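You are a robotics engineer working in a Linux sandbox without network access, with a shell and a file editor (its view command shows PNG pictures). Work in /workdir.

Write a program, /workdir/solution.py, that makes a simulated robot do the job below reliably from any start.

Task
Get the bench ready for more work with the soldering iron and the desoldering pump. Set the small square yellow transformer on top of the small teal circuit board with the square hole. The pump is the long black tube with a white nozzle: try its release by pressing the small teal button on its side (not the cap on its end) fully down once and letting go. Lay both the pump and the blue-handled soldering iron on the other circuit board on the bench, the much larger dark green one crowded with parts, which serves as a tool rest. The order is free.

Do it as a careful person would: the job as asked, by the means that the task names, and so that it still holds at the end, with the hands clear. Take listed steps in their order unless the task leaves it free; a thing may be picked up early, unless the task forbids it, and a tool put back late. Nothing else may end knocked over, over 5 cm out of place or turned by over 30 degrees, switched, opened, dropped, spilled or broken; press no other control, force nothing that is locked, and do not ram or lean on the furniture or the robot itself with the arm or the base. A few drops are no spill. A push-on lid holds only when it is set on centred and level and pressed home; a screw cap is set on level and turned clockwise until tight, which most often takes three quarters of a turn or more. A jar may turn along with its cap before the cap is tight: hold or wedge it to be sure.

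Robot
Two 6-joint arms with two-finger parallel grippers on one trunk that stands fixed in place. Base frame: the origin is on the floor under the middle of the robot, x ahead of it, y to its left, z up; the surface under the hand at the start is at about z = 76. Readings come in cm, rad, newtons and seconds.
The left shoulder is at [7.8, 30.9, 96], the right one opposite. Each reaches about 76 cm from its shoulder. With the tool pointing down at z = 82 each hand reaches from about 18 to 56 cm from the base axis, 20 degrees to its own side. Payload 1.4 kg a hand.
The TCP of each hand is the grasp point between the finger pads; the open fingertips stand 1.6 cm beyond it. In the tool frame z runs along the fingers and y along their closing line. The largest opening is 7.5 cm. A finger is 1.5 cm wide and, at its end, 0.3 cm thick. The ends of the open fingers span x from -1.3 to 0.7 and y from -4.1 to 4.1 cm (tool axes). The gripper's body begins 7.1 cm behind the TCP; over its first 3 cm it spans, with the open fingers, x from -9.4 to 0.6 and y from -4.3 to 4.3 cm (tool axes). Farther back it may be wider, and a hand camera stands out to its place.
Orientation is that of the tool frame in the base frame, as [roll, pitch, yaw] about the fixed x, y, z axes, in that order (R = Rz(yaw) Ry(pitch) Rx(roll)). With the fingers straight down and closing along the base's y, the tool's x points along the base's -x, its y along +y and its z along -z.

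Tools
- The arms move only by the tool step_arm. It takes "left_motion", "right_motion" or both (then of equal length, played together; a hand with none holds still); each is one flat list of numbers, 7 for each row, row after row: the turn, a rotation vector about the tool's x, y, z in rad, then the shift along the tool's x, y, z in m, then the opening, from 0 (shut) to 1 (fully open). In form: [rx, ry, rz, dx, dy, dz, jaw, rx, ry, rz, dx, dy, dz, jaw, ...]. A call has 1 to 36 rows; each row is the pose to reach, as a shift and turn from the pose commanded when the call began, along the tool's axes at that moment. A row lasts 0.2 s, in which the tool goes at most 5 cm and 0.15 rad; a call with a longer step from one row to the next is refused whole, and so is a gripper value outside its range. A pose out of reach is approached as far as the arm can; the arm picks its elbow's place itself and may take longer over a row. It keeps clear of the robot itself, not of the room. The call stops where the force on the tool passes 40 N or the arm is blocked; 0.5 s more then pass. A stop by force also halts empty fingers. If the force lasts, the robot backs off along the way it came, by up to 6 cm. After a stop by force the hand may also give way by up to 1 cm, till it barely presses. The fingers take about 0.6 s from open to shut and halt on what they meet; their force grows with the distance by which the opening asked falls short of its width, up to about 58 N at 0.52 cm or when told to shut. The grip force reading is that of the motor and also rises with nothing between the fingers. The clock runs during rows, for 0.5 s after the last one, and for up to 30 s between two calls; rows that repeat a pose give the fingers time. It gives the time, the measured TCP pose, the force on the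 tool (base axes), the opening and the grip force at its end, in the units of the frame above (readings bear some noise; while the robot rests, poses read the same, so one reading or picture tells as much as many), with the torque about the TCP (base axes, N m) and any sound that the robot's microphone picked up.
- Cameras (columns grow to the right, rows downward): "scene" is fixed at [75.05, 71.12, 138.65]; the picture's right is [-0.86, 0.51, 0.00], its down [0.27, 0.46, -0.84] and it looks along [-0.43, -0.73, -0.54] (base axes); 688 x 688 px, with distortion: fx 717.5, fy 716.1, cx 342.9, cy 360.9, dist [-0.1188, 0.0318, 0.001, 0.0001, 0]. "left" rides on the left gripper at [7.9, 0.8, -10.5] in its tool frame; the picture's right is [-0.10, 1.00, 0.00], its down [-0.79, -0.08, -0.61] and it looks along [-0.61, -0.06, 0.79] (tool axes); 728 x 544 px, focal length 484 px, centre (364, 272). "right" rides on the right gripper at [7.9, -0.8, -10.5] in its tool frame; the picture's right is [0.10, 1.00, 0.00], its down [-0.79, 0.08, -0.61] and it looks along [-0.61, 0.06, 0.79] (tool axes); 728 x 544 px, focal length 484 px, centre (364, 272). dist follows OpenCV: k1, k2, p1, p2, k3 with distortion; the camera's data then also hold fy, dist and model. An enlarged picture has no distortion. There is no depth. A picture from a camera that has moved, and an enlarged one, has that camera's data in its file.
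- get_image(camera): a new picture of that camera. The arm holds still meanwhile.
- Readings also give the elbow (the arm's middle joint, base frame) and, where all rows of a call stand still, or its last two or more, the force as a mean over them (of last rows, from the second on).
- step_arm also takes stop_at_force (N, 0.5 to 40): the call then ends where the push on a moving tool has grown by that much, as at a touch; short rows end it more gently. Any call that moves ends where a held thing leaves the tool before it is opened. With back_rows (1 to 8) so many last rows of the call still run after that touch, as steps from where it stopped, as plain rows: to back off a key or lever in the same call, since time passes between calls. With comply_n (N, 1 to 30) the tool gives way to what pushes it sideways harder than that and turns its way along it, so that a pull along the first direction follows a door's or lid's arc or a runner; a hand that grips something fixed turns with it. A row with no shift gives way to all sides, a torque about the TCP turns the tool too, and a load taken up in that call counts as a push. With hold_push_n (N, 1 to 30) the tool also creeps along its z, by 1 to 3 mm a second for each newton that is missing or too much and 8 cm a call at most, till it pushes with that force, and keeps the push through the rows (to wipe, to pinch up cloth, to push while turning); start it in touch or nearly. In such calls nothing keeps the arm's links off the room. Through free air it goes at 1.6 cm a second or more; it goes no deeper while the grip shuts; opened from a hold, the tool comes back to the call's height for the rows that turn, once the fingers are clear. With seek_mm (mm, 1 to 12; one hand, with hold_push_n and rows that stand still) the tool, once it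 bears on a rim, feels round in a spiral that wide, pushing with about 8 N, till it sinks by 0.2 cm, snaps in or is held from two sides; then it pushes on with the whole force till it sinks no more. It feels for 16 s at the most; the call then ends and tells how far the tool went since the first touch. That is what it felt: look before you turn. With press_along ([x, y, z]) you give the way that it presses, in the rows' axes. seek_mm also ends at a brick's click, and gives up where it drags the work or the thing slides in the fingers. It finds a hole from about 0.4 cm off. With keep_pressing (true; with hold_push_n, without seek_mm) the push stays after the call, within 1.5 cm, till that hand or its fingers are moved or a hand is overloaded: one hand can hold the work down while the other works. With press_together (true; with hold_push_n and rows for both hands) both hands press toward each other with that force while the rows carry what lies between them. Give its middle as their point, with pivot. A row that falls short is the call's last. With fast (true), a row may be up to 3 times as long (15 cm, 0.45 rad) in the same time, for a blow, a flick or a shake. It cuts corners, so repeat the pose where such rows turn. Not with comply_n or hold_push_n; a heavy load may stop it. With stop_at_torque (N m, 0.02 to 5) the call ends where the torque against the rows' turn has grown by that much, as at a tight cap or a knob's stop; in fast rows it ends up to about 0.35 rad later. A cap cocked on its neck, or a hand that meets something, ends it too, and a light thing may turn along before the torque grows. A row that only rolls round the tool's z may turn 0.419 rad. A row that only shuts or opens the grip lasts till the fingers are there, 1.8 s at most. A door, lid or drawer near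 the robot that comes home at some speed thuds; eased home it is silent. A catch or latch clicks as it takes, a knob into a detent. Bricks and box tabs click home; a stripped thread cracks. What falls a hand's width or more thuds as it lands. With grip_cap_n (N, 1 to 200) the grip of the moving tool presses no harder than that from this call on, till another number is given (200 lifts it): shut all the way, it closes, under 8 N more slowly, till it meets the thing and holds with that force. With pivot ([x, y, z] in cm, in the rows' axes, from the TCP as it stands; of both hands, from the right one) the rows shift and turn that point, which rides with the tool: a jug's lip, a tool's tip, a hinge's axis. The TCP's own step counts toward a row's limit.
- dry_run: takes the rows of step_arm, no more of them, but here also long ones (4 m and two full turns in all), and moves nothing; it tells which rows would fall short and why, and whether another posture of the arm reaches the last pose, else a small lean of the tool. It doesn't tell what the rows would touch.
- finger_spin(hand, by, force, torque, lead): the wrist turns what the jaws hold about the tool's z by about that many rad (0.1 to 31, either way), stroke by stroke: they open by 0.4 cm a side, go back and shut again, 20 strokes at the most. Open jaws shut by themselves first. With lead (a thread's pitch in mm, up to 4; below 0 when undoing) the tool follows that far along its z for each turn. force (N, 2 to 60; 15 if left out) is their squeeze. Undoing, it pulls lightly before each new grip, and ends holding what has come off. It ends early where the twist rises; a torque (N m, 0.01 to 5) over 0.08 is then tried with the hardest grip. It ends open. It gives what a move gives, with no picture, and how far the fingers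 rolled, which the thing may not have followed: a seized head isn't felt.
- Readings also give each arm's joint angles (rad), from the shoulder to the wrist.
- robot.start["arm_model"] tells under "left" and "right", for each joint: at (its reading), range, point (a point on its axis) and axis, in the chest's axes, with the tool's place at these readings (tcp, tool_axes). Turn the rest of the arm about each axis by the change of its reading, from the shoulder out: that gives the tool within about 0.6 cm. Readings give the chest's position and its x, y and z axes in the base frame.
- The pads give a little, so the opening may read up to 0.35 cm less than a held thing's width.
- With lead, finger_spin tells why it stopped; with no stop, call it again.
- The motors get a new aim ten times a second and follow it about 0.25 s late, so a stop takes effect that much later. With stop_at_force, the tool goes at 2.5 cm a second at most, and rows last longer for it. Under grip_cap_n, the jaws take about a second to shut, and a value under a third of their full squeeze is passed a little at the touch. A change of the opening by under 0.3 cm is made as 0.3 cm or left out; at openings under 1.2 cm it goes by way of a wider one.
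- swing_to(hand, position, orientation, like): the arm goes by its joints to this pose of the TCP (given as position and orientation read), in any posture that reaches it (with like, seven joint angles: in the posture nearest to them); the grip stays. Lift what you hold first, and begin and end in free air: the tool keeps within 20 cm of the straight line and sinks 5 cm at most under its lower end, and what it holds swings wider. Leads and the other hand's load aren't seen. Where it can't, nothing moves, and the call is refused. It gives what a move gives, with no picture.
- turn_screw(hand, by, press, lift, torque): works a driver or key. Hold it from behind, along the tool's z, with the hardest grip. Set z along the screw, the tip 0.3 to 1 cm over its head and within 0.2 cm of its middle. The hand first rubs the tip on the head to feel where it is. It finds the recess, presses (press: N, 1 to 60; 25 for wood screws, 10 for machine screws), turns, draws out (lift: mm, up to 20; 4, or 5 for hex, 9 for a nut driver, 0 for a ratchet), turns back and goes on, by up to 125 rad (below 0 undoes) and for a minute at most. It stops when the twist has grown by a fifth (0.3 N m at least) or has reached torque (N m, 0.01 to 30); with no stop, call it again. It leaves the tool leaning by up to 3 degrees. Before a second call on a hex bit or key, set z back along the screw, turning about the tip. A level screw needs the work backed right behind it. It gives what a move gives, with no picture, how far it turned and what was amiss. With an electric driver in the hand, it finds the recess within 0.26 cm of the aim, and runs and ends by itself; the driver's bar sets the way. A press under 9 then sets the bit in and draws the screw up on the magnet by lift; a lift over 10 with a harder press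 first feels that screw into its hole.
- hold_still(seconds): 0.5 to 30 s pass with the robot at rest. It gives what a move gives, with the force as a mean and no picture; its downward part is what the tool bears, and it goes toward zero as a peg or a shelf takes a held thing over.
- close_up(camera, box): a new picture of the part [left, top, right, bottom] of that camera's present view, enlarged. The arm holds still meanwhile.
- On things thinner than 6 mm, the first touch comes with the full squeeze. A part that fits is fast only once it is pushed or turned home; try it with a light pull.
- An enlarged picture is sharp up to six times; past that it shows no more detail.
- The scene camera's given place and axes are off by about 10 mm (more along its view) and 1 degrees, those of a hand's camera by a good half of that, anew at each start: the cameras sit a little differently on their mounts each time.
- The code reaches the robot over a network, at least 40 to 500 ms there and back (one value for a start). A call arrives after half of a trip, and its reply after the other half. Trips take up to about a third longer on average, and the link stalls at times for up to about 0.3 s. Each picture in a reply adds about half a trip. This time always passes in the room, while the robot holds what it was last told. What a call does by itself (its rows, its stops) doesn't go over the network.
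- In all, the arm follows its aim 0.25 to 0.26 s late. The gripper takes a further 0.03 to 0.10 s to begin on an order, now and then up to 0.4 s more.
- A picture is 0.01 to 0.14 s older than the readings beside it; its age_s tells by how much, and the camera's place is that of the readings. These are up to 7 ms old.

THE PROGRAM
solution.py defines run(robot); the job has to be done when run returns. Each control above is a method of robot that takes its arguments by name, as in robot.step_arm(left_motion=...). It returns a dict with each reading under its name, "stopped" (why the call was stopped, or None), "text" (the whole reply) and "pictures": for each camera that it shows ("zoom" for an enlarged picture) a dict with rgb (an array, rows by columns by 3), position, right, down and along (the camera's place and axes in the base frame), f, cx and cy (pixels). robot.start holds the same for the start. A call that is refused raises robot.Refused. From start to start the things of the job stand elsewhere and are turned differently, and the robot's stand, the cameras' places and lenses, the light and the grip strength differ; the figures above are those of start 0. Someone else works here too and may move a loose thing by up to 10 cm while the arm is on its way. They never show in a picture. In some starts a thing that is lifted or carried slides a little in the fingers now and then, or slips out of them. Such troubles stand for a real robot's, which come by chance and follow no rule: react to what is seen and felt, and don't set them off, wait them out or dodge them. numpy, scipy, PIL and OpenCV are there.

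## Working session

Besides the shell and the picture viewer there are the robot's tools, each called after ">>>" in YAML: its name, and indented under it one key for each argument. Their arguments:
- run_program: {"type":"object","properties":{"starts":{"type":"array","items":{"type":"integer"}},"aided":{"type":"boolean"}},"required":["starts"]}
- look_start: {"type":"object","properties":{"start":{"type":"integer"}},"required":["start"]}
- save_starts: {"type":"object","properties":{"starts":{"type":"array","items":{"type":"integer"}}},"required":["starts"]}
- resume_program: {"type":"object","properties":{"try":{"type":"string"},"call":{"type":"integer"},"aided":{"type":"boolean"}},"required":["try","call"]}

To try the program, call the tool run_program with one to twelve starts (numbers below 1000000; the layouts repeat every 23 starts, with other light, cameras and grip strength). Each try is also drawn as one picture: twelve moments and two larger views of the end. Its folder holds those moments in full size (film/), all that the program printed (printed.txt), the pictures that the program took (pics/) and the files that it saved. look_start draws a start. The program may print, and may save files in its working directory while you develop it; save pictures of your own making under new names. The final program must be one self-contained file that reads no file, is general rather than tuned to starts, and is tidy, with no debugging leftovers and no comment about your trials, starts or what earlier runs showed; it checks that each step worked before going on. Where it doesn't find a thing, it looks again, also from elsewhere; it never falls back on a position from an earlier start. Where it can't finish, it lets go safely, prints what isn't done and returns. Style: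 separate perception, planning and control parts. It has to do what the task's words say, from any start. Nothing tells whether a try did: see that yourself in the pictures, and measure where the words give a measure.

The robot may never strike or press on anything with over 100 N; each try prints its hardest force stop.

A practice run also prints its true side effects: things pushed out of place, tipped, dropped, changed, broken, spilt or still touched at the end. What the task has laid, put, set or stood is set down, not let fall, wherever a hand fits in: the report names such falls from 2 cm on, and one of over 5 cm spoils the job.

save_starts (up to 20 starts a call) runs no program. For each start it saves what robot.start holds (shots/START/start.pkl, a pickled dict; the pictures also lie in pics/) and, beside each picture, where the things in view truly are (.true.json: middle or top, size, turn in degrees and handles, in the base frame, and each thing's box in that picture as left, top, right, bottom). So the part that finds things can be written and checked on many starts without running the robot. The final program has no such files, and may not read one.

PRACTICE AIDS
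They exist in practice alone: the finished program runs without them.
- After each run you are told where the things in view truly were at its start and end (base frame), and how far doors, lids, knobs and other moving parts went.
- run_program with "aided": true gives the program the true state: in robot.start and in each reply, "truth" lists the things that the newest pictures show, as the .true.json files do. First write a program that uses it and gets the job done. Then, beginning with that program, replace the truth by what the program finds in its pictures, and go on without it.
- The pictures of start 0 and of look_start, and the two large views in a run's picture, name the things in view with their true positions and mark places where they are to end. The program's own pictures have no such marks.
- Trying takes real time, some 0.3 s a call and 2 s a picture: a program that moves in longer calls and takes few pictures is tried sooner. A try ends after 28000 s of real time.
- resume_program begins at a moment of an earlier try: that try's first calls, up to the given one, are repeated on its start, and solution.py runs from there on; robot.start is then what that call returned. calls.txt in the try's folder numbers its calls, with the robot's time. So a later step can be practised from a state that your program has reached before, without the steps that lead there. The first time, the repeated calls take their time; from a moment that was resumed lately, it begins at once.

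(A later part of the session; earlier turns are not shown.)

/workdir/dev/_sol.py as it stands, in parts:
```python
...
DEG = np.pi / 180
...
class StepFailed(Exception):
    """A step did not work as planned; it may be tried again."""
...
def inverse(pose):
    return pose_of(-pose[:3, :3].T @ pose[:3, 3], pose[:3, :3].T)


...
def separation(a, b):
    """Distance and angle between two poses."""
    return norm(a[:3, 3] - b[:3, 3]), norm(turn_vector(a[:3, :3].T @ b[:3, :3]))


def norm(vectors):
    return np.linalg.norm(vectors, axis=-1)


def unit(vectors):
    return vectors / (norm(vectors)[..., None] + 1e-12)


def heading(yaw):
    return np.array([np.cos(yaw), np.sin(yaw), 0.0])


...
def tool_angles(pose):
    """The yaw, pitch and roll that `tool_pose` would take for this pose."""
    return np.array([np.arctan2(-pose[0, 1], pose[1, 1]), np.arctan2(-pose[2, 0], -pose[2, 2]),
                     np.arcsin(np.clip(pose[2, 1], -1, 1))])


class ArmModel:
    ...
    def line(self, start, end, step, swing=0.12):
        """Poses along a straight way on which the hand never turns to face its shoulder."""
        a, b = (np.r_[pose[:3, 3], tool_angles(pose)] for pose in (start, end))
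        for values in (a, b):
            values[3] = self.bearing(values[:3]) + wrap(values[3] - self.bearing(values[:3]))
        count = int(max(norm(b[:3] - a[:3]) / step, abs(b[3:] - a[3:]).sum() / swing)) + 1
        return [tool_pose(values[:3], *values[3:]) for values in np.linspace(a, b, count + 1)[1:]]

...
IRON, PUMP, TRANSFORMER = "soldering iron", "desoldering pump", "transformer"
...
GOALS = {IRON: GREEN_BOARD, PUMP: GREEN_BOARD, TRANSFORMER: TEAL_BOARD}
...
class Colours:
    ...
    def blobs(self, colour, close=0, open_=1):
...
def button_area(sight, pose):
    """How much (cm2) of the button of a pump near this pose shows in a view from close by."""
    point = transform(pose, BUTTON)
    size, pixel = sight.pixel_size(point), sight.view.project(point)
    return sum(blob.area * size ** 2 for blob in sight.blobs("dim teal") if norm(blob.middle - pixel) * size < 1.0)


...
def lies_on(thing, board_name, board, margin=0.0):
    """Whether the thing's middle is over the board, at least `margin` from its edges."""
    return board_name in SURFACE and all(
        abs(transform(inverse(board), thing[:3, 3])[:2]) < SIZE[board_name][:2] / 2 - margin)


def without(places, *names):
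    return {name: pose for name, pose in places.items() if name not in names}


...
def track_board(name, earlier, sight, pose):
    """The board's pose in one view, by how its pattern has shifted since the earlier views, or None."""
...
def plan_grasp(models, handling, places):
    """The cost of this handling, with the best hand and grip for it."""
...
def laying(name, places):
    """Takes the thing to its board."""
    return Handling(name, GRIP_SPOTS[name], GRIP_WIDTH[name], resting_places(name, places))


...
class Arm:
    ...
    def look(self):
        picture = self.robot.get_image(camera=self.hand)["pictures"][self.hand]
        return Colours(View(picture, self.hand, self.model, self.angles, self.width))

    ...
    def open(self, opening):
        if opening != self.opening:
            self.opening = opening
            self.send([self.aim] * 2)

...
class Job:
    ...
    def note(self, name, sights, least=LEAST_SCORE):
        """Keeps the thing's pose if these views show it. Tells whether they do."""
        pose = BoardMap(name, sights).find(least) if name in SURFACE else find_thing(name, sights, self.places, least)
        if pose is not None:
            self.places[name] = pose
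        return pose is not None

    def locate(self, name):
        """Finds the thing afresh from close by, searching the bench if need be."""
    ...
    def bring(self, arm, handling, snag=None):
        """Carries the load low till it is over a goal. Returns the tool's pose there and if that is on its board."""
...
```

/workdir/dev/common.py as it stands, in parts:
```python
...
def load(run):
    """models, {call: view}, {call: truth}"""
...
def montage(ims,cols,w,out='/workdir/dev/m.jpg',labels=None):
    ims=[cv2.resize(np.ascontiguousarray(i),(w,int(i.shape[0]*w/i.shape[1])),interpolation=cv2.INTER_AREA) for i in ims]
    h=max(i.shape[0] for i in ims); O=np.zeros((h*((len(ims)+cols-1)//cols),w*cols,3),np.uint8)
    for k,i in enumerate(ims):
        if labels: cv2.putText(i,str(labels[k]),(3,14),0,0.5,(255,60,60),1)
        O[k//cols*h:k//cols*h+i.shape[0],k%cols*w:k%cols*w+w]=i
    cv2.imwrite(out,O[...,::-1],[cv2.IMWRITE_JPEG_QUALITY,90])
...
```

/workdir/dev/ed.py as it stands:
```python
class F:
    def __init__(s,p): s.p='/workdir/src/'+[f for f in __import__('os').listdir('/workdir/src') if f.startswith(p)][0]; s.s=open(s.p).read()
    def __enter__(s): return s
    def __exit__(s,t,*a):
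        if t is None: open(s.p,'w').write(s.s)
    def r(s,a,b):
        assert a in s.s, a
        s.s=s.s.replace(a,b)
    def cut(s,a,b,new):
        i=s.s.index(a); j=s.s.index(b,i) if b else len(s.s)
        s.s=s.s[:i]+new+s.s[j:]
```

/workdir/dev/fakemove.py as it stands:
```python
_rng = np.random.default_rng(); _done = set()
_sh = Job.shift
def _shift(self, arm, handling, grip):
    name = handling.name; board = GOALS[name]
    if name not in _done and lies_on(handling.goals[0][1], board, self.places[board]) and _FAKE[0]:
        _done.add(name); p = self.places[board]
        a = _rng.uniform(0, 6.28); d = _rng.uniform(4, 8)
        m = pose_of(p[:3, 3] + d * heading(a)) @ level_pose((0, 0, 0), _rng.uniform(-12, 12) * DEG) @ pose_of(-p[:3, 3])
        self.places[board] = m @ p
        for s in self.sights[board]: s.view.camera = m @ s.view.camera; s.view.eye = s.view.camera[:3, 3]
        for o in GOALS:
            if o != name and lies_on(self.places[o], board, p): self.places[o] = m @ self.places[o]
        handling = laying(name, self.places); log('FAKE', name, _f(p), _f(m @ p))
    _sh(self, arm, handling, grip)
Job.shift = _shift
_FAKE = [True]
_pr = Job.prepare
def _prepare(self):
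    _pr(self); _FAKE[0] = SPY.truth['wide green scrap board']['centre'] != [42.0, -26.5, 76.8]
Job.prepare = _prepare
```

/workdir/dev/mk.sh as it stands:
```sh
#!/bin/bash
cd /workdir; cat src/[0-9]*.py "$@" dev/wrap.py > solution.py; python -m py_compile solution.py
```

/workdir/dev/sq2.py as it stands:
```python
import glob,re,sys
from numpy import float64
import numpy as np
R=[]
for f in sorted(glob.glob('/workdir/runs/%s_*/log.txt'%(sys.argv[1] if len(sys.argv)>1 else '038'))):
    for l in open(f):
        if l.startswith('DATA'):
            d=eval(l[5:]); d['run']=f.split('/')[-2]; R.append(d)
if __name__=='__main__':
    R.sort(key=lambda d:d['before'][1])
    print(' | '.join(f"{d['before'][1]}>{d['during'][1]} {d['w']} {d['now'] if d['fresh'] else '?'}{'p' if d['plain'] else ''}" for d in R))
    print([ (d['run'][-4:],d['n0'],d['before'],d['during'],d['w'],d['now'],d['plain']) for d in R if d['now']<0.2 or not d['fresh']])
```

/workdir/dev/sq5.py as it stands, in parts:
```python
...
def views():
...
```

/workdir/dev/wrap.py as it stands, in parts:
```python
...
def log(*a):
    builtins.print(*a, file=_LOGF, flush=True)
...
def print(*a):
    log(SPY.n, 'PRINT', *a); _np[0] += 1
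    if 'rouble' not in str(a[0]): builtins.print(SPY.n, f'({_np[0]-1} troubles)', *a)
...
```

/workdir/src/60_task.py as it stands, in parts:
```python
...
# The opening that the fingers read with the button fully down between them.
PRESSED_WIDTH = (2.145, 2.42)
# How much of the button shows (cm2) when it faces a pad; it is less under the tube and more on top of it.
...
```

```bash
cd /workdir; for d in runs/043_*; do echo $d; grep -E "FAKE|track_board|PRINT|Error" $d/log.txt | cut -c1-125; done; rm -rf runs/*/pics
```

```text
runs/043_start1413
FAKE desoldering pump (44.40,-34.20,76.75|y58 e0 r0) (50.21,-29.88,76.75|y60 e0 r0)
166 track_board green board (44.38,-34.05,76.75|y58 e0 r0)  [0.39] ('true', [44.0, -35.3, 76.8], 56.0) 0.3s
169 track_board green board (44.52,-34.07,76.75|y58 e0 r0)  [0.39] ('true', [44.0, -35.3, 76.8], 56.0) 0.3s
FAKE soldering iron (44.40,-33.80,76.75|y58 e0 r0) (42.28,-41.35,76.75|y49 e0 r0)
227 track_board green board (44.54,-33.51,76.75|y58 e0 r0)  [0.64] ('true', [44.2, -35.2, 76.8], 56.0) 0.3s
227 PRINT Trouble: the green board is no longer where it was seen
284 track_board green board (44.80,-29.43,76.75|y56 e0 r0)  [0.81] ('true', [44.8, -30.6, 76.8], 54.0) 0.4s
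322 PRINT Trouble: the transformer is no longer where it was seen
FAKE transformer (35.60,-5.40,76.85|y-98 e0 r0) (30.22,-5.93,76.85|y-107 e0 r0)
351 PRINT Trouble: the right arm stopped: stopped in row 5 (right hand): the held thing left the tool; the commanded pose is 
397 track_board teal board (36.04,-5.69,76.85|y-98 e-0 r0)  [0.74] ('true', [36.0, -6.3, 76.9], -99.0) 0.3s
464 PRINT The job is done.
runs/043_start1416
FAKE soldering iron (34.80,-18.60,76.75|y106 e0 r0) (39.76,-13.41,76.75|y105 e0 r0)
77 track_board green board (34.71,-18.63,76.75|y106 e0 r0)  [0.64] ('true', [35.8, -17.3, 76.8], 108.0) 0.3s
80 track_board green board (34.79,-18.84,76.75|y105 e0 r0)  [0.64] ('true', [35.8, -17.3, 76.8], 108.0) 0.3s
FAKE desoldering pump (34.80,-18.60,76.75|y106 e0 r0) (40.59,-14.34,76.75|y105 e0 r0)
213 track_board green board (34.58,-18.52,76.75|y106 e0 r0)  [0.36] ('true', [35.8, -17.3, 76.8], 108.0) 0.3s
213 PRINT Trouble: the green board is no longer where it was seen
268 track_board green board (34.67,-18.50,76.75|y107 e0 r0)  [0.39] ('true', [35.8, -17.3, 76.8], 108.0) 0.3s
FAKE transformer (32.40,3.80,76.85|y-164 e0 r0) (37.73,8.06,76.85|y-168 e0 r0)
323 track_board teal board (32.33,3.69,76.85|y-164 e-0 r0)  [0.71] ('true', [32.8, 4.6, 76.9], -163.0) 0.4s
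328 track_board teal board (32.33,3.71,76.85|y-164 e-0 r0)  [0.71] ('true', [32.8, 4.6, 76.9], -163.0) 0.3s
395 PRINT The job is done.
runs/043_start1417
FAKE soldering iron (33.60,-36.20,76.75|y34 e0 r0) (32.24,-42.86,76.75|y43 e0 r0)
83 track_board green board (33.60,-36.08,76.75|y33 e0 r0)  [0.76] ('true', [34.2, -35.9, 76.8], 36.0) 0.3s
86 track_board green board (33.68,-35.92,76.75|y34 e0 r0)  [0.76] ('true', [34.2, -35.9, 76.8], 36.0) 0.3s
FAKE desoldering pump (33.60,-36.20,76.75|y34 e0 r0) (37.38,-34.56,76.75|y40 e0 r0)
224 track_board green board (33.59,-36.10,76.75|y34 e0 r0)  [0.39] ('true', [34.2, -35.9, 76.8], 36.0) 0.3s
224 PRINT Trouble: the green board is no longer where it was seen
286 track_board green board (33.68,-36.14,76.75|y34 e0 r0)  [0.51] ('true', [34.2, -35.9, 76.8], 36.0) 0.3s
FAKE transformer (28.00,-8.60,76.85|y90 e0 r0) (35.08,-12.01,76.85|y93 e0 r0)
334 PRINT Trouble: the left arm stopped: stopped in row 6 (left hand): the held thing left the tool; the commanded pose is no
376 track_board teal board (27.65,-8.86,76.85|y90 e0 r0)  [0.76] ('true', [27.8, -8.3, 76.9], 92.0) 0.3s
447 PRINT The job is done.
runs/043_start1418
FAKE soldering iron (36.80,-28.20,76.75|y90 e0 r0) (35.56,-34.67,76.75|y100 e0 r0)
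79 track_board green board (37.08,-28.41,76.75|y89 e0 r0)  [0.79] ('true', [36.7, -29.1, 76.8], -91.0) 0.3s
82 track_board green board (36.83,-28.16,76.75|y90 e0 r0)  [0.79] ('true', [36.7, -29.1, 76.8], -91.0) 0.3s
FAKE desoldering pump (37.20,-28.20,76.75|y90 e0 r0) (36.11,-23.13,76.75|y97 e0 r0)
185 track_board green board (37.08,-27.83,76.75|y90 e0 r0)  [0.98] ('true', [37.0, -29.1, 76.8], -91.0) 0.3s
185 PRINT Trouble: the green board is no longer where it was seen
247 track_board green board (37.29,-28.08,76.75|y90 e0 r0)  [0.63] ('true', [37.0, -29.1, 76.8], -91.0) 0.3s
FAKE transformer (32.40,-5.40,76.85|y-58 e0 r0) (35.73,-9.83,76.85|y-56 e0 r0)
303 track_board teal board (32.46,-5.20,76.85|y-58 e0 r0)  [0.78] ('true', [32.9, -5.9, 76.9], -60.0) 0.3s
309 track_board teal board (32.48,-5.17,76.85|y-58 e0 r0)  [0.78] ('true', [32.9, -5.9, 76.9], -60.0) 0.3s
379 PRINT The job is done.
runs/043_start172
FAKE soldering iron (47.20,-33.00,76.75|y70 e0 r0) (53.90,-33.12,76.75|y73 e0 r0)
82 track_board green board (47.58,-32.72,76.75|y70 e0 r0)  [0.61] ('true', [49.0, -32.5, 76.8], 70.0) 0.3s
85 track_board green board (47.17,-33.00,76.75|y69 e0 r0)  [0.61] ('true', [49.0, -32.5, 76.8], 70.0) 0.3s
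183 PRINT Trouble: the fingers did not get the button down
FAKE desoldering pump (46.80,-32.60,76.75|y70 e0 r0) (47.81,-26.05,76.75|y81 e0 r0)
262 track_board green board (46.59,-32.42,76.75|y70 e0 r0)  [0.56] ('true', [49.0, -32.5, 76.8], 70.0) 0.3s
262 PRINT Trouble: the green board is no longer where it was seen
321 track_board green board (46.76,-32.46,76.75|y71 e0 r0)  [0.59] ('true', [49.0, -32.5, 76.8], 70.0) 0.3s
FAKE transformer (30.00,-1.00,76.85|y14 e0 r0) (28.35,-4.85,76.85|y23 e0 r0)
377 track_board teal board (29.86,-0.85,76.85|y14 e0 r0)  [0.77] ('true', [31.7, -0.9, 76.9], 15.0) 0.3s
382 track_board teal board (29.61,-0.82,76.85|y14 e0 r0)  [0.77] ('true', [31.7, -0.9, 76.9], 15.0) 0.3s
451 PRINT The job is done.
```

```bash
cd /workdir/dev; cat > t.py <<'E'
from common import *
M,V,T=load('043_start1413')
last=None
for n in sorted(T):
    t=T[n]['wide green scrap board']; k=(t['centre'][:2],t['yaw'])
    if k!=last: print(n,k,end='; '); last=k
ns=[n for n in V if 205<n<330][:]
ns=[n for n in ns if n in (227,284)]+[n for n in ns if 228<n<284][:6]+[n for n in ns if n>284][:4]
montage([V[n].rgb for n in ns],4,400,labels=ns)
E
./py t.py; echo; grep -v '^   \[ ' ../runs/043_start172/log.txt | awk '/^   \[16[3-9]\]/,/SQUEEZE/' | cut -c1-140 | grep -v "picture" | head -50
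```

```text
3 ([44.0, -35.3], 56.0); 174 ([44.3, -35.2], 56.0); 176 ([44.2, -35.2], 56.0); 234 ([44.3, -34.1], 55.0); 235 ([44.8, -30.6], 54.0); 290 ([45.0, -30.8], 54.0); 
   [163] t262 l rows10 jaw7.5  [41.64  2.69 91.62] F [-3.2  2.9 -2.6] w 7.47 0.0   
164 note desoldering pump True (46.34,4.92,77.39|y-60 e-1 r115) [0.96] ('true', [47.8, 5.3, 77.1], -60.0, 59) 1.2s
164 is_in_place desoldering pump False  [0.96] ('true', [47.8, 5.3, 77.1], -60.0, 59) 0.0s
164 plan_grasp  [0.88 right G(-2.9,180,0,-15)]    0.1s
   [165] t267 l rows14 jaw7.5  [27.33 33.88 96.17] F [0.4 0.5 0.1] w 7.47 0.0   
   [166] t272 r rows22 jaw7.5  [44.63  8.2  88.78] F [-0.2  0.   0.2] w 7.44 0.0   
   [167] t274 r rows5 jaw7.5  [45.    8.12 85.94] F [-0.2  0.1  2.2] w 7.44 0.1   
168 track_thing desoldering pump (46.26,5.04,77.39|y-59 e-0 r61)  [0.54] ('true', [47.8, 5.3, 77.1], -60.0, 59) 0.1s
   [169] t276 r rows2 jaw5.0  [45.    8.05 85.65] F [0.7 1.1 0.8] w 5.03 0.0   
   [170] t278 r rows11 jaw5.0  [45.78  8.75 79.89] F [-4.8 -3.9  1.1] w 5.03 0.1   
170 settle  None  [0.54]  0.0s
171 track_thing desoldering pump (46.16,5.13,77.39|y-59 e-1 r59)  [0.47] ('true', [47.8, 5.3, 77.1], -60.0, 59) 0.0s
171 settle  None  [0.47]  0.0s
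   [172] t280 r rows2 jaw3.7  [45.83  8.84 79.89] F [-3.1 -3.3  0.5] w 3.66 0.0   
   [173] t281 r rows2 jaw3.7  [45.71  9.15 79.81] F [0.4 1.  1.6] w 3.66 0.1   
   [174] t282 r rows2 jaw3.7  [45.7   8.94 79.68] F [-1.3 -1.9  0.7] w 3.66 0.1   
174 settle  None  [0.47]  0.0s
   [175] t283 r rows2 jaw3.7  [45.65  9.03 79.38] F [1.4 2.7 3.1] w 3.66 0.1   
   [176] t284 r rows2 jaw3.7  [45.74  8.93 79.34] F [-2.8 -2.4  2.3] w 3.66 0.1   
   [177] t285 r rows2 jaw3.7  [45.58  9.08 79.3 ] F [2.1 3.4 4.8] w 3.66 0.3   
   [178] t286 r rows1 jaw3.7  [45.6   9.02 79.46] F [1.6 1.8 0.1] w 3.66 0.1   
178 lower  True (44.37,7.15,78.45|y-59 e0 r-164) [0.47]  0.0s
178 lowered [-0.08  0.12 -0.19] True
   [180] t287 r rows2 jaw4.6  [45.83  9.18 79.59] F [ 0.4  1.  -0.3] w 4.55 0.1   
   [181] t288 r rows4 jaw4.6  [45.43  8.94 80.18] F [ 4.1  4.4 -1.3] w 4.55 0.1   
   [182] t290 r rows2 jaw6.2  [45.38  8.89 80.14] F [ 3.4  1.8 -1.2] w 6.14 0.0   
   [183] t291 r rows5 jaw6.2  [44.39  8.22 83.  ] F [ 3.1  3.5 -1.3] w 6.14 0.1   
183 PRINT Trouble: the fingers did not get the button down
   [184] t292 r rows2 jaw7.0  [44.34  8.17 82.96] F [ 2.1  1.8 -1.5] w 7.07 0.1   
   [185] t294 r rows5 jaw7.0  [43.84  7.74 83.46] F [ 2.3  2.4 -1.7] w 7.07 0.1   
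   [186] t295 r rows2 jaw7.5  [43.88  7.78 83.58] F [ 2.7  3.7 -1.2] w 7.44 0.1   
   [187] t296 r rows5 jaw7.5  [43.09  7.2  86.62] F [ 0.   0.  -2.7] w 7.44 0.0   
   [188] t302 r rows22 jaw7.5  [ 27.77 -34.16  96.1 ] F [1.4 0.4 0.1] w 7.44 0.2   
   [189] t302 r rows2 jaw7.5  [ 27.78 -34.16  96.1 ] F [ 1.8  0.4 -0.4] w 7.44 0.1   
   [190] t305 r rows10 jaw7.5  [ 45.04 -27.41  91.85] F [-5.1 -1.  -1.2] w 7.44 0.1   
   [192] t308 r rows10 jaw7.5  [ 42.84 -32.39  91.43] F [3.5 0.6 0.7] w 7.44 0.2   
   [194] t310 r rows10 jaw7.5  [ 44.7  -37.19  91.62] F [2.1 0.1 0.8] w 7.44 0.0   
195 note green board True (46.80,-32.60,76.75|y70 e0 r0) [0.74] ('true', [49.0, -32.5, 76.8], 70.0) 0.8s
   [196] t314 r rows9 jaw7.5  [ 27.44 -34.41  96.08] F [2.8 0.1 0.8] w 7.44 0.1   
   [197] t317 l rows14 jaw7.5  [46.31 10.87 92.01] F [-6.7  3.9 -1.6] w 7.47 0.1   
   [199] t320 l rows10 jaw7.5  [42.29  7.66 91.58] F [ 8.8 -4.6  1.7] w 7.47 0.0   
   [201] t322 l rows10 jaw7.5  [41.89  2.65 91.58] F [ 3.5 -1.7 -0.2] w 7.47 0.0   
202 note desoldering pump True (46.26,4.95,77.29|y-60 e0 r55) [0.92] ('true', [47.8, 5.3, 77.1], -60.0, 59) 1.2s
202 is_in_place desoldering pump False  [0.92] ('true', [47.8, 5.3, 77.1], -60.0, 59) 0.0s
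202 plan_grasp  [1.41 left G(-2.9,0,5,-15)]    0.1s
   [203] t328 l rows17 jaw7.5  [46.7   8.15 87.53] F [ 4.8 -3.4  1.1] w 7.47 0.1   
   [204] t329 l rows5 jaw7.5  [46.06  8.39 84.25] F [ 6.4 -3.9  0.5] w 7.47 0.1   
205 track_thing desoldering pump (46.66,4.97,77.29|y-60 e0 r81)  [0.79] ('true', [47.8, 5.3, 77.1], -60.0, 59) 0.1s
   [206] t331 l rows2 jaw5.0  [46.08  8.37 84.45] F [-2.9  0.8 -1.2] w 5.07 0.0   
   [207] t334 l rows11 jaw5.0  [46.13  7.62 78.46] F [0.8 0.8 2.1] w 5.07 0.0   
```

View /workdir/dev/m.jpg

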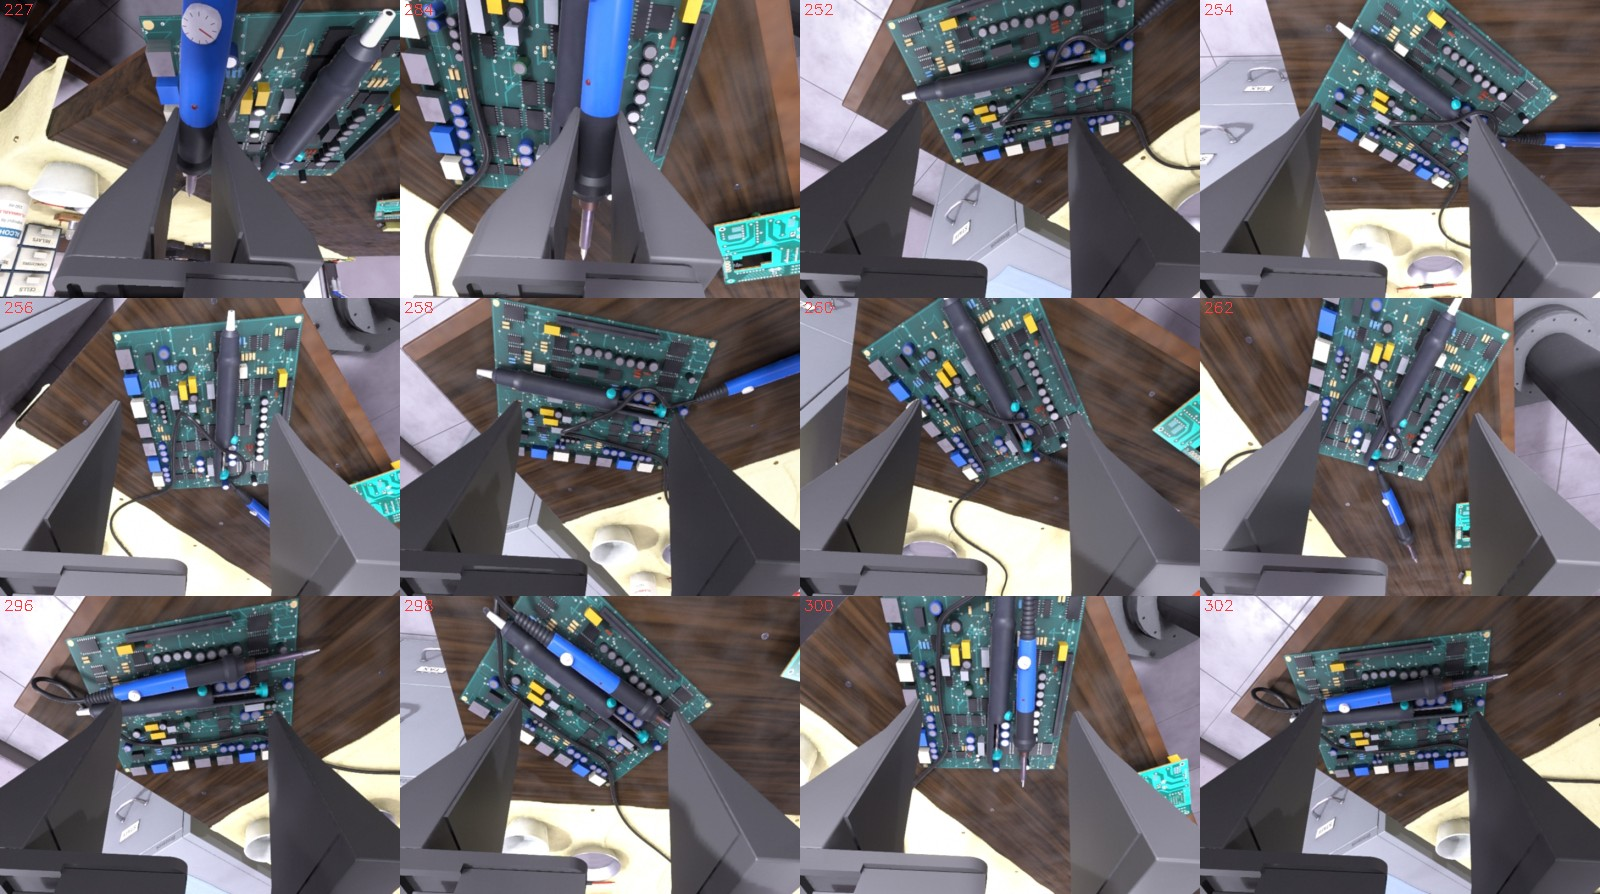

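```bash
cd /workdir/dev; cat > e1.py <<'E'
from ed import F
with F('60') as f:
    f.r('''        """Makes sure that the board is under the load, and goes after it if it was moved with nothing on it."""
        name, board = arm.load[0], GOALS[arm.load[0]]
        seen = self.places[board]
        laden = any(lies_on(pose, board, seen) for pose in without(self.places, name, board).values())
        for moves in itertools.count(1):
            pose = track_board(board, self.sights[board], arm.look(), seen)
            if pose is None or separation(pose, self.places[board])[0] < 1.5:
                return tool
            self.places[board] = pose
            if laden or moves > 3:
                raise StepFailed(f"the {board} is no longer where it was seen")
            tool = self.bring(arm, laying(name, self.places))[0]
''','''        """Looks whether the board is under the load, and goes after it if it was moved with what lies on it."""
        name, board = arm.load[0], GOALS[arm.load[0]]
        first = self.places[board]
        for _ in range(4):
            last, pose = self.places[board], track_board(board, self.sights[board], arm.look(), first)
            if pose is None or separation(pose, last)[0] < 1.5:
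                return tool
            for other, place in without(self.places, name).items():
                if lies_on(place, board, last):
                    self.places[other] = pose @ inverse(last) @ place
            tool = self.bring(arm, laying(name, self.places))[0]
        raise StepFailed(f"the {board} does not stay where it was seen")
''')
    f.r('''        self.locate(GOALS[name])
        self.locate(name)
''','''        self.locate(GOALS[name])
        for other, board in GOALS.items():
            if self.in_place[other] and board == GOALS[name]:
                self.note(other, self.sights[board])
        self.locate(name)
''')
    f.r('''        faces_pad = FACING_AREA[0] < button_area(arm.look(), self.places[PUMP]) < FACING_AREA[1]
        if faces_pad or len(self.mishaps[PUMP]) > 2:''','''        if button_faces_pad(arm.look(), self.places[PUMP]) or len(self.mishaps[PUMP]) > 2:''')
    f.r('''# How much of the button shows (cm2) when it faces a pad; it is less under the tube and more on top of it.
FACING_AREA = (0.2, 0.66)
''','')
    f.r('''MOST_SLANT = 38 * DEG
''','')
with F('30') as f:
    f.r('''def button_area(sight, pose):
    """How much (cm2) of the button of a pump near this pose shows in a view from close by."""''','''def button_faces_pad(sight, pose):
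    """Whether the button of the pump between the fingers points to one of them."""''')
    f.r('''    return sum(blob.area * size ** 2 for blob in sight.blobs("dim teal") if norm(blob.middle - pixel) * size < 1.0)
''','''    area = sum(blob.area * size ** 2 for blob in sight.blobs("dim teal") if norm(blob.middle - pixel) * size < 1.0)
    return FACING_AREA[0] < area < FACING_AREA[1] and abs(pose[:3, 2] @ sight.view.tool[:3, 1]) > np.cos(MOST_SLANT)
''')
    f.r('''ON_ITS_SIDE = 112 * DEG
''','''ON_ITS_SIDE = 112 * DEG
# A pad gets the button down if it meets it with at most this slant.
MOST_SLANT = 38 * DEG
# How much of the button shows (cm2) when it faces a pad; it is less under the tube and more on top of it.
FACING_AREA = (0.2, 0.66)
''')
E
./py e1.py; cat > sq6.py <<'E'
from sq5 import *
out=[]
for d,s,s1,p in views():
    d['f']=button_faces_pad(s,p); d['b']=round(np.arccos(abs(p[:3,2]@s.view.tool[:3,1]))/DEG); out.append(d)
out.sort(key=lambda d:d['before'][1])
print('refused',' | '.join(f"{d['before'][1]} b{d['b']}{'' if d['now']>=0.2 else ' F'}{' PLAIN' if d['plain'] else ''}" for d in out if not d['f']))
print('passed but failed',[(d['before'],d['b'],d['w']) for d in out if d['f'] and d['now']<0.2])
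print('passed',sum(d['f'] for d in out),'least widths',sorted(d['w'] for d in out if d['f'])[:8], 'plain believed',sorted(d['b'] for d in out if d['plain'])[-6:])
E
./py sq6.py
```

```text
refused -52 b54 F | -52 b51 F | -46 b45 F | -42 b42 | -41 b42 | -39 b44 | -37 b38 | -36 b40 | -35 b41 | -34 b18 | -33 b34 | 16 b4 F | 23 b13 | 34 b32 | 35 b40 | 36 b28 | 36 b23 | 36 b34 | 39 b35 F | 39 b31 | 39 b18 | 41 b32 | 41 b37 | 41 b25 | 41 b37 | 44 b31 F | 44 b34 F | 44 b39 F | 45 b41 F | 45 b54 F | 46 b51 F | 46 b42 F | 46 b33 F | 46 b39 F | 46 b42 F | 46 b34 F | 49 b46 F | 49 b51 F | 50 b47 F | 51 b40 F | 51 b46 F | 52 b55 F | 52 b55 F
passed but failed [((103, 33), 25, 2.11)]
passed 105 least widths [2.11, 2.18, 2.18, 2.18, 2.18, 2.19, 2.2, 2.21] plain believed [19, 20, 21, 21, 24, 26]
```

```bash
cd /workdir/dev; sed -i 's/PRESSED_WIDTH = (2.145, 2.42)/PRESSED_WIDTH = (2.15, 2.42)/' ../src/60_task.py; ./mk.sh dev/fakemove.py; rm -rf ../runs/*/pics
```

```text
(no output)
```

>>> run_program:
  starts: [1413,1419,1420,1421]
  aided: true

```text
start 1413: the program ran to its end; ended at 947 s after 442 calls; force stops 0; side effects: none; picture: runs/044_start1413/film.png
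truly, at the start (base frame, cm): small transformer middle [40.3, 11.5, 76.6], turned 159.0 degrees; power circuit board middle [36.0, -6.3, 76.9], turned -99.0 degrees; pump release button middle [54.7, 11.8, 78.0], slid to -0.0 (shut 0.0, open 0.2); desoldering pump middle [54.9, 8.9, 77.1], turned -101.0 degrees; wide green scrap board middle [44.0, -35.3, 76.8], turned 56.0 degrees; soldering iron middle [57.3, -8.2, 77.1], turned 0.0 degrees; iron temperature wheel middle [51.3, -8.4, 77.7], turned to 25.0 degrees (shut -125.0, open 125.0); pump plunger middle [56.4, 16.4, 77.2], slid to -0.0 (shut 0.0, open 4.0); soldering iron cord middle [67.3, 6.1, 76.7]; white solvent dish middle [69.0, -39.0, 77.7], turned -90.0 degrees
truly, at the end (base frame, cm): small transformer middle [36.0, -8.8, 78.2], turned 81.0 degrees; power circuit board middle [36.0, -6.3, 76.9], turned -99.0 degrees; pump release button middle [42.0, -32.9, 77.3], slid to -0.0 (shut 0.0, open 0.2); desoldering pump middle [41.4, -35.9, 77.5], turned -124.0 degrees; wide green scrap board middle [44.2, -35.2, 76.8], turned 55.0 degrees; soldering iron middle [47.4, -37.4, 77.9], turned 53.0 degrees; iron temperature wheel middle [44.1, -42.3, 79.0], turned to 25.0 degrees (shut -125.0, open 125.0); pump plunger middle [45.7, -29.5, 77.5], slid to -0.0 (shut 0.0, open 4.0); soldering iron cord middle [60.2, -21.6, 77.4]
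truly, parts that move: pump release button slides from 0 (shut) to 2 (open) mm: -0 at the start, -0 to 2 on the way, -0 at the end; iron temperature wheel turns from -125 (shut) to 125 (open) degrees: 25 at the start, 25 to 25 on the way, 25 at the end; pump plunger slides from 0 (shut) to 40 (open) mm: -0 at the start, -0 to -0 on the way, -0 at the end; nipper handle turns from 0 (shut) to 30 (open) degrees: 29.8 at the start, 29.8 to 29.8 on the way, 29.8 at the end; bench outlet switch turns from -12 (shut) to 12 (open) degrees: -12 at the start, -12 to -12 on the way, -12 at the end
442 (1 troubles) The job is done.

start 1419: the program ran to its end; ended at 652 s after 385 calls; force stops 0; side effects: none; picture: runs/044_start1419/film.png
truly, at the start (base frame, cm): small transformer middle [36.1, 11.2, 76.6], turned 127.0 degrees; power circuit board middle [32.8, -3.3, 76.9], turned 163.0 degrees; pump release button middle [47.2, 15.1, 77.9], slid to -0.0 (shut 0.0, open 0.2); desoldering pump middle [48.0, 12.2, 77.1], turned -90.0 degrees; wide green scrap board middle [41.7, -22.8, 76.8], turned -172.0 degrees; soldering iron middle [52.4, -3.3, 77.2], turned 0.0 degrees; pump plunger middle [48.0, 19.9, 77.1], slid to -0.0 (shut 0.0, open 4.0); iron temperature wheel middle [46.4, -3.5, 77.9], turned to 25.0 degrees (shut -125.0, open 125.0); soldering iron cord middle [61.9, 11.2, 76.7]
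truly, at the end (base frame, cm): small transformer middle [30.2, -3.7, 78.2], turned 73.0 degrees; power circuit board middle [32.7, -3.3, 76.9], turned 163.0 degrees; desoldering pump middle [38.5, -32.6, 78.0], turned 22.0 degrees; wide green scrap board middle [38.4, -30.0, 76.8], turned -172.0 degrees; soldering iron middle [36.6, -27.4, 78.0], turned 17.0 degrees; pump plunger middle [31.3, -35.5, 78.6], slid to -0.0 (shut 0.0, open 4.0); iron temperature wheel middle [30.9, -29.3, 78.5], turned to 25.0 degrees (shut -125.0, open 125.0); soldering iron cord middle [53.7, -9.4, 76.8]; white solvent dish middle [64.0, -34.0, 77.7], turned -90.0 degrees
truly, parts that move: pump release button slides from 0 (shut) to 2 (open) mm: -0 at the start, -0 to 2 on the way, -0 at the end; pump plunger slides from 0 (shut) to 40 (open) mm: -0 at the start, -0 to -0 on the way, -0 at the end; iron temperature wheel turns from -125 (shut) to 125 (open) degrees: 25 at the start, 25 to 25 on the way, 25 at the end; nipper handle turns from 0 (shut) to 30 (open) degrees: 29.8 at the start, 29.8 to 29.8 on the way, 29.8 at the end; bench outlet switch turns from -12 (shut) to 12 (open) degrees: -12 at the start, -12 to -12 on the way, -12 at the end
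385 (1 troubles) The job is done.

start 1420: the program ran to its end; ended at 576 s after 336 calls; force stops 0; side effects: none; picture: runs/044_start1420/film.png
truly, at the start (base frame, cm): small transformer middle [38.7, 13.9, 76.6], turned -109.0 degrees; power circuit board middle [32.8, -5.1, 76.9], turned 135.0 degrees; pump release button middle [46.4, 10.6, 78.1], slid to -0.0 (shut 0.0, open 0.2); desoldering pump middle [47.2, 7.7, 77.1], turned -85.0 degrees; wide green scrap board middle [37.0, -30.3, 76.8], turned -71.0 degrees; soldering iron middle [63.8, -12.0, 77.1], turned -164.0 degrees; pump plunger middle [46.5, 15.4, 77.1], slid to -0.0 (shut 0.0, open 4.0); iron temperature wheel middle [69.7, -10.5, 77.6], turned to 25.0 degrees (shut -125.0, open 125.0)
truly, at the end (base frame, cm): small transformer middle [31.0, -4.2, 78.2], turned -135.0 degrees; power circuit board middle [32.8, -5.1, 76.9], turned 135.0 degrees; desoldering pump middle [32.9, -31.5, 78.1], turned 95.0 degrees; wide green scrap board middle [37.0, -30.3, 76.8], turned -71.0 degrees; soldering iron middle [38.6, -30.4, 77.9], turned -92.0 degrees; pump plunger middle [33.6, -39.2, 77.6], slid to -0.0 (shut 0.0, open 4.0); iron temperature wheel middle [38.5, -24.4, 78.5], turned to 25.0 degrees (shut -125.0, open 125.0); white solvent dish middle [64.0, -39.0, 77.7], turned -90.0 degrees
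truly, parts that move: pump release button slides from 0 (shut) to 2 (open) mm: -0 at the start, -0 to 2 on the way, -0 at the end; pump plunger slides from 0 (shut) to 40 (open) mm: -0 at the start, -0 to -0 on the way, -0 at the end; iron temperature wheel turns from -125 (shut) to 125 (open) degrees: 25 at the start, 25 to 25 on the way, 25 at the end; nipper handle turns from 0 (shut) to 30 (open) degrees: 29.8 at the start, 29.8 to 29.8 on the way, 29.8 at the end; bench outlet switch turns from -12 (shut) to 12 (open) degrees: -12 at the start, -12 to -12 on the way, -12 at the end
336 (1 troubles) The job is done.

start 1421: the program ran to its end; ended at 991 s after 524 calls; force stops 0; side effects: none; picture: runs/044_start1421/film.png
truly, at the start (base frame, cm): small transformer middle [36.8, 12.9, 76.6], turned 25.0 degrees; power circuit board middle [37.1, -7.1, 76.9], turned 128.0 degrees; pump release button middle [50.7, 11.0, 78.1], slid to -0.0 (shut 0.0, open 0.2); desoldering pump middle [52.5, 8.6, 77.1], turned -65.0 degrees; wide green scrap board middle [51.5, -31.5, 76.8], turned -78.0 degrees; soldering iron middle [61.9, -7.3, 77.3], turned 174.0 degrees; pump plunger middle [49.2, 15.6, 77.1], slid to -0.0 (shut 0.0, open 4.0); iron temperature wheel middle [67.8, -8.0, 78.2], turned to 25.0 degrees (shut -125.0, open 125.0); white solvent dish middle [69.0, -34.0, 77.7], turned -90.0 degrees
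truly, at the end (base frame, cm): small transformer middle [35.1, -6.5, 78.2], turned 39.0 degrees; power circuit board middle [37.1, -7.1, 76.9], turned 128.0 degrees; pump release button middle [50.7, -35.5, 77.8], slid to -0.0 (shut 0.0, open 0.2); desoldering pump middle [48.3, -33.5, 78.0], turned 119.0 degrees; wide green scrap board middle [51.5, -31.5, 76.8], turned -78.0 degrees; soldering iron middle [54.1, -31.2, 77.8], turned -61.0 degrees; iron temperature wheel middle [51.4, -25.8, 78.1], turned to 25.0 degrees (shut -125.0, open 125.0); pump plunger middle [52.0, -40.2, 77.1], slid to -0.0 (shut 0.0, open 4.0)
truly, parts that move: pump release button slides from 0 (shut) to 2 (open) mm: -0 at the start, -0 to 2 on the way, -0 at the end; pump plunger slides from 0 (shut) to 40 (open) mm: -0 at the start, -0 to -0 on the way, -0 at the end; iron temperature wheel turns from -125 (shut) to 125 (open) degrees: 25 at the start, 25 to 25 on the way, 25 at the end; nipper handle turns from 0 (shut) to 30 (open) degrees: 29.8 at the start, 29.8 to 29.8 on the way, 29.8 at the end; bench outlet switch turns from -12 (shut) to 12 (open) degrees: -12 at the start, -12 to -12 on the way, -12 at the end
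524 (3 troubles) The job is done.
```

```bash
cd /workdir; for d in runs/044_*; do echo $d; grep -E "FAKE|track_board|PRINT|Error|SQUEEZE" $d/log.txt | cut -c1-100; done; rm -rf runs/*/pics
```

```text
runs/044_start1413
170 SQUEEZE 2.29 45.8 {'centre': [51.0, 15.6, 77.4], 'handles': [[50.7, 15.7, 77.4]], 'moves': 'slid
FAKE desoldering pump (44.40,-34.20,76.75|y58 e0 r0) (38.38,-36.76,76.75|y65 e0 r0)
220 track_board green board (44.49,-34.03,76.75|y58 e0 r0)  [0.76] ('true', [44.0, -35.3, 76.8], 56.
223 track_board green board (44.50,-33.89,76.75|y58 e0 r0)  [0.76] ('true', [44.0, -35.3, 76.8], 56.
FAKE soldering iron (44.40,-34.20,76.75|y56 e0 r0) (39.47,-34.44,76.75|y54 e0 r0)
281 track_board green board (44.45,-34.06,76.75|y56 e0 r0)  [0.7] ('true', [44.2, -35.2, 76.8], 55.0
284 track_board green board (44.40,-33.87,76.75|y56 e0 r0)  [0.7] ('true', [44.2, -35.2, 76.8], 55.0
FAKE transformer (35.60,-5.40,76.85|y-98 e0 r0) (32.97,-9.90,76.85|y-102 e0 r0)
335 PRINT Trouble: the left arm stopped: stopped in row 5 (left hand): the held thing left the tool;
377 track_board teal board (35.45,-5.80,76.85|y-98 e-0 r0)  [0.77] ('true', [36.0, -6.3, 76.9], -99.
442 PRINT The job is done.
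runs/044_start1419
124 SQUEEZE 2.29 46.3 {'centre': [46.4, 4.4, 76.7], 'handles': [[46.4, 4.1, 76.6]], 'moves': 'slides
FAKE desoldering pump (36.80,-31.00,76.75|y6 e0 r0) (41.51,-26.86,76.75|y-3 e0 r0)
166 track_board green board (36.87,-30.79,76.75|y5 e0 r0)  [0.42] ('true', [37.6, -29.8, 76.8], -172
169 track_board green board (36.79,-30.74,76.75|y5 e0 r0)  [0.42] ('true', [37.6, -29.8, 76.8], -172
FAKE soldering iron (37.20,-31.00,76.75|y8 e0 r0) (41.22,-27.15,76.75|y-3 e0 r0)
219 PRINT Trouble: the right arm stopped: stopped in row 4 (right hand): the held thing left the too
264 track_board green board (37.26,-30.84,76.75|y6 e0 r0)  [0.77] ('true', [38.4, -30.0, 76.8], -172
FAKE transformer (32.00,-3.80,76.85|y162 e0 r0) (33.39,2.29,76.85|y162 e0 r0)
321 track_board teal board (31.99,-3.86,76.85|y162 e0 r0)  [0.74] ('true', [32.8, -3.3, 76.9], 163.0
325 track_board teal board (32.04,-3.68,76.85|y162 e0 r0)  [0.74] ('true', [32.8, -3.3, 76.9], 163.0
385 PRINT The job is done.
runs/044_start1420
FAKE soldering iron (34.40,-31.40,76.75|y108 e0 r0) (36.03,-25.85,76.75|y97 e0 r0)
76 track_board green board (34.22,-31.55,76.75|y108 e0 r0)  [0.0] ('true', [37.0, -30.3, 76.8], -71.
79 track_board green board (34.19,-31.33,76.75|y108 e0 r0)  [0.0] ('true', [37.0, -30.3, 76.8], -71.
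132 SQUEEZE 2.19 55.3 {'centre': [44.0, 10.5, 76.6], 'handles': [[43.7, 10.5, 76.4]], 'moves': 'slid
FAKE desoldering pump (34.40,-31.40,76.75|y108 e0 r0) (27.08,-32.28,76.75|y112 e0 r0)
176 track_board green board (34.46,-31.43,76.75|y108 e0 r0)  [0.31] ('true', [37.0, -30.3, 76.8], -7
179 track_board green board (34.37,-31.39,76.75|y109 e0 r0)  [0.31] ('true', [37.0, -30.3, 76.8], -7
224 PRINT Trouble: the transformer is no longer where it was seen
FAKE transformer (30.80,-5.80,76.85|y134 e0 r0) (35.55,-6.28,76.85|y130 e0 r0)
266 track_board teal board (30.40,-5.92,76.85|y134 e0 r0)  [0.74] ('true', [32.8, -5.1, 76.9], 135.0
271 track_board teal board (30.41,-5.87,76.85|y134 e0 r0)  [0.74] ('true', [32.8, -5.1, 76.9], 135.0
336 PRINT The job is done.
runs/044_start1421
FAKE soldering iron (51.60,-32.60,76.75|y100 e0 r0) (54.58,-29.78,76.75|y95 e0 r0)
76 PRINT Trouble: something holds the right hand back
125 track_board green board (51.52,-32.49,76.75|y100 e0 r0)  [0.6] ('true', [51.5, -31.5, 76.8], -78
273 SQUEEZE 2.28 44.9 {'centre': [45.4, 10.6, 77.1], 'handles': [[45.1, 10.4, 77.1]], 'moves': 'slid
FAKE desoldering pump (51.60,-32.60,76.75|y100 e0 r0) (49.93,-36.44,76.75|y92 e0 r0)
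310 PRINT Trouble: the right arm stopped: stopped in row 7 (right hand): the held thing left the too
356 PRINT Trouble: the right arm stopped: stopped in row 4 (right hand): the held thing left the too
401 track_board green board (51.67,-32.61,76.75|y100 e0 r0)  [0.59] ('true', [51.5, -31.5, 76.8], -7
FAKE transformer (38.00,-7.80,76.85|y128 e0 r0) (44.75,-3.61,76.85|y128 e0 r0)
456 track_board teal board (38.17,-8.00,76.85|y128 e0 r0)  [0.72] ('true', [37.1, -7.1, 76.9], 128.0
464 track_board teal board (37.99,-7.82,76.85|y128 e0 r0)  [0.72] ('true', [37.1, -7.1, 76.9], 128.0
524 PRINT The job is done.
```

```bash
cd /workdir/dev; cat > t.py <<'E'
import glob,re,numpy as np
import matplotlib
E
./py t.py 2>&1 | tail -1; cat > t.py <<'E'
import glob,re,numpy as np,cv2
P=[]
for f in sorted(glob.glob('/workdir/runs/*/log.txt')):
    if '/038_' in f: continue
    for l in open(f):
        m=re.match(r'(\d+) SQUEEZE ([\d.]+) ([\d.]+) (.*)',l)
        if m:
            d=eval(m[4]); P.append((float(m[3]),float(m[2]),d.get('now',-1),f.split('/')[3]))
from sq2 import R
P+=[(d['F'],d['w'],d['now'],d['run']) for d in R]
im=np.full((600,1000,3),255,np.uint8)
X=lambda F:int((F-36)*42); Y=lambda w:int((2.42-w)*1150)
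for F in range(38,60,2): cv2.line(im,(X(F),0),(X(F),600),(220,220,220)); cv2.putText(im,str(F),(X(F),595),0,.5,(0,0,0))
for w in np.arange(1.95,2.42,.05): cv2.line(im,(0,Y(w)),(1000,Y(w)),(220,220,220)); cv2.putText(im,f'{w:.2f}',(0,Y(w)),0,.5,(0,0,0))
for F,w,n,r in P: cv2.circle(im,(X(F),Y(w)),4 if '038' not in r else 2,(0,160,0) if n>=0.2 else (0,0,255) if n>-0.5 else (200,100,0),-1)
cv2.imwrite('m.png',im); print(len(P)); print([p for p in P if '038' not in p[3] and p[1]<2.22])
E
./py t.py; grep -v '^   \[ ' ../runs/044_start1420/log.txt | grep -B22 SQUEEZE | grep -v '^   \[' | cut -c1-250
```

```text
ModuleNotFoundError: No module named 'matplotlib'
226
[(46.1, 1.94, -0.0, '012_start7'), (45.7, 1.95, -0.0, '014_start30'), (49.5, 2.21, 0.2, '016_start38'), (47.5, 2.18, 0.2, '018_start68'), (45.2, 2.2, 0.2, '020_start1030'), (46.6, 2.18, 0.2, '024_start1022'), (46.1, 2.17, 0.2, '028_start1223'), (46.0, 2.2, 0.2, '028_start1246'), (46.2, 2.16, 0.2, '028_start1269'), (53.5, 2.05, 0.11, '039_start1411'), (52.8, 2.02, 0.0, '039_start1411'), (55.3, 2.19, 0.2, '044_start1420')]
118 track_thing desoldering pump (43.82,6.46,77.24|y-87 e2 r113)  [0.54] ('true', [45.4, 7.6, 77.1], -85.0, 121) 0.1s
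121 settle  None  [0.54]  0.0s
122 track_thing desoldering pump (43.88,6.41,77.24|y-87 e2 r117)  [0.58] ('true', [45.4, 7.6, 77.1], -85.0, 121) 0.1s
122 settle  None  [0.58]  0.0s
127 settle  None  [0.58]  0.0s
130 lower  True (43.24,8.36,77.85|y-84 e-15 r-170) [0.58]  0.0s
130 lowered [ 0.02 -0.14 -0.02] True
132 SQUEEZE 2.19 55.3 {'centre': [44.0, 10.5, 76.6], 'handles': [[43.7, 10.5, 76.4]], 'moves': 'slides', 'axis': [0.86, 0.01, 0.51], 'now': 0.2, 'shut_open': [0.0, 0.2]}
```

View /workdir/dev/m.png

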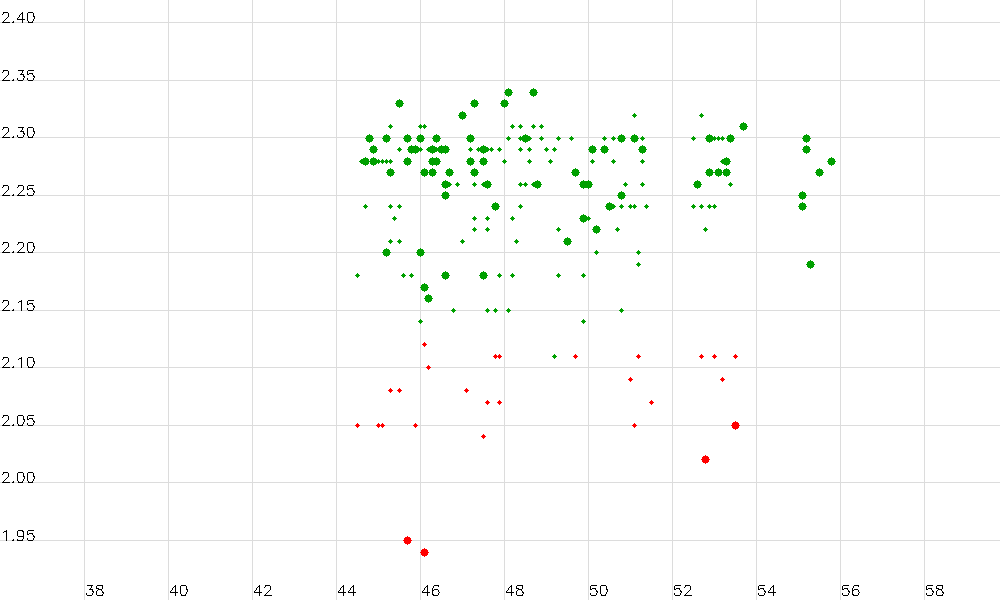

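```bash
cd /workdir/dev; cat > t.py <<'E'
from common import *
import re
ims=[];lab=[]
for run in ['016_start38','018_start68','020_start1030','024_start1022','028_start1223','028_start1246','028_start1269','044_start1420']:
    L=open(f'/workdir/runs/{run}/log.txt').read()
    m=re.search(r'(\d+) SQUEEZE ([\d.]+) ([\d.]+) (.*)',L); n=int(m[1]); d=eval(m[4])
    M,V,T=load(run); k=max(i for i in V if i<n); v=V[k]
    z=-np.array(d['axis']); x=heading(T[n]['desoldering pump']['yaw']*DEG); y=v.tool[:3,1]; y=unit(y-(y@x)*x); up=np.cross(x,y); up*=np.sign(up[2])
    print(run,m[2],'rel',round(np.arctan2(-z@up,abs(z@y))/DEG),'roll',round(np.arccos(z[2])/DEG),tool_angles(v.tool)/DEG, re.findall(r'track_thing desol.*?(r-?\d+)\)',L[:m.start()])[-2:], re.findall(r'plan_grasp(.*?)\]',L[:m.start()])[-2:])
    ims.append(v.rgb[130:400,220:520]); lab.append(run)
montage(ims,4,360,labels=lab)
E
./py t.py
```

```text
016_start38 2.21 rel 33 roll 123 [-105.06    0.08    0.28] ['r-125', 'r-128'] ['  [0.70 right G(0.3,0,20,5)', '  [1.76 left G(-2.9,0,0,0)']
018_start68 2.18 rel -22 roll 53 [32.58 19.86 15.12] ['r51', 'r53'] ['  [0.85 left G(1.0,180,0,15)', '  [1.16 right G(-2.9,180,20,15)']
020_start1030 2.2 rel -39 roll 56 [-0.71  9.87  4.99] ['r97', 'r79'] ['  [1.92 left G(1.0,0,35,-15)', '  [0.18 right G(-2.9,0,10,5)']
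024_start1022 2.18 rel -34 roll 57 [61.4  39.83 -0.26] ['r57', 'r57'] ['  [4.46 right G(-2.9,180,40,0)', '  [1.68 right G(2.5,180,35,15)']
028_start1223 2.17 rel -39 roll 41 [ 91.6  -19.78  10.22] ['r48', 'r47'] ['  [3.35 left G(1.0,0,25,-5)', '  [2.37 left G(-2.9,180,-20,10)']
028_start1246 2.2 rel -33 roll 52 [91.79 -9.87  4.99] ['r56', 'r51'] ['  [2.79 left G(-2.9,180,-10,5)', '  [3.29 left G(1.0,0,35,-5)']
028_start1269 2.16 rel -43 roll 42 [91.57 -9.89  5.09] ['r56', 'r58'] ['  [3.19 left G(1.0,0,40,-10)', '  [2.45 left G(-2.9,180,-10,5)']
044_start1420 2.19 rel 21 roll 121 [93.51 15.09 -9.89] ['r113', 'r117'] ['  [1.00 right G(0.3,180,30,0)', '  [0.60 right G(-2.9,180,15,-10)']
```

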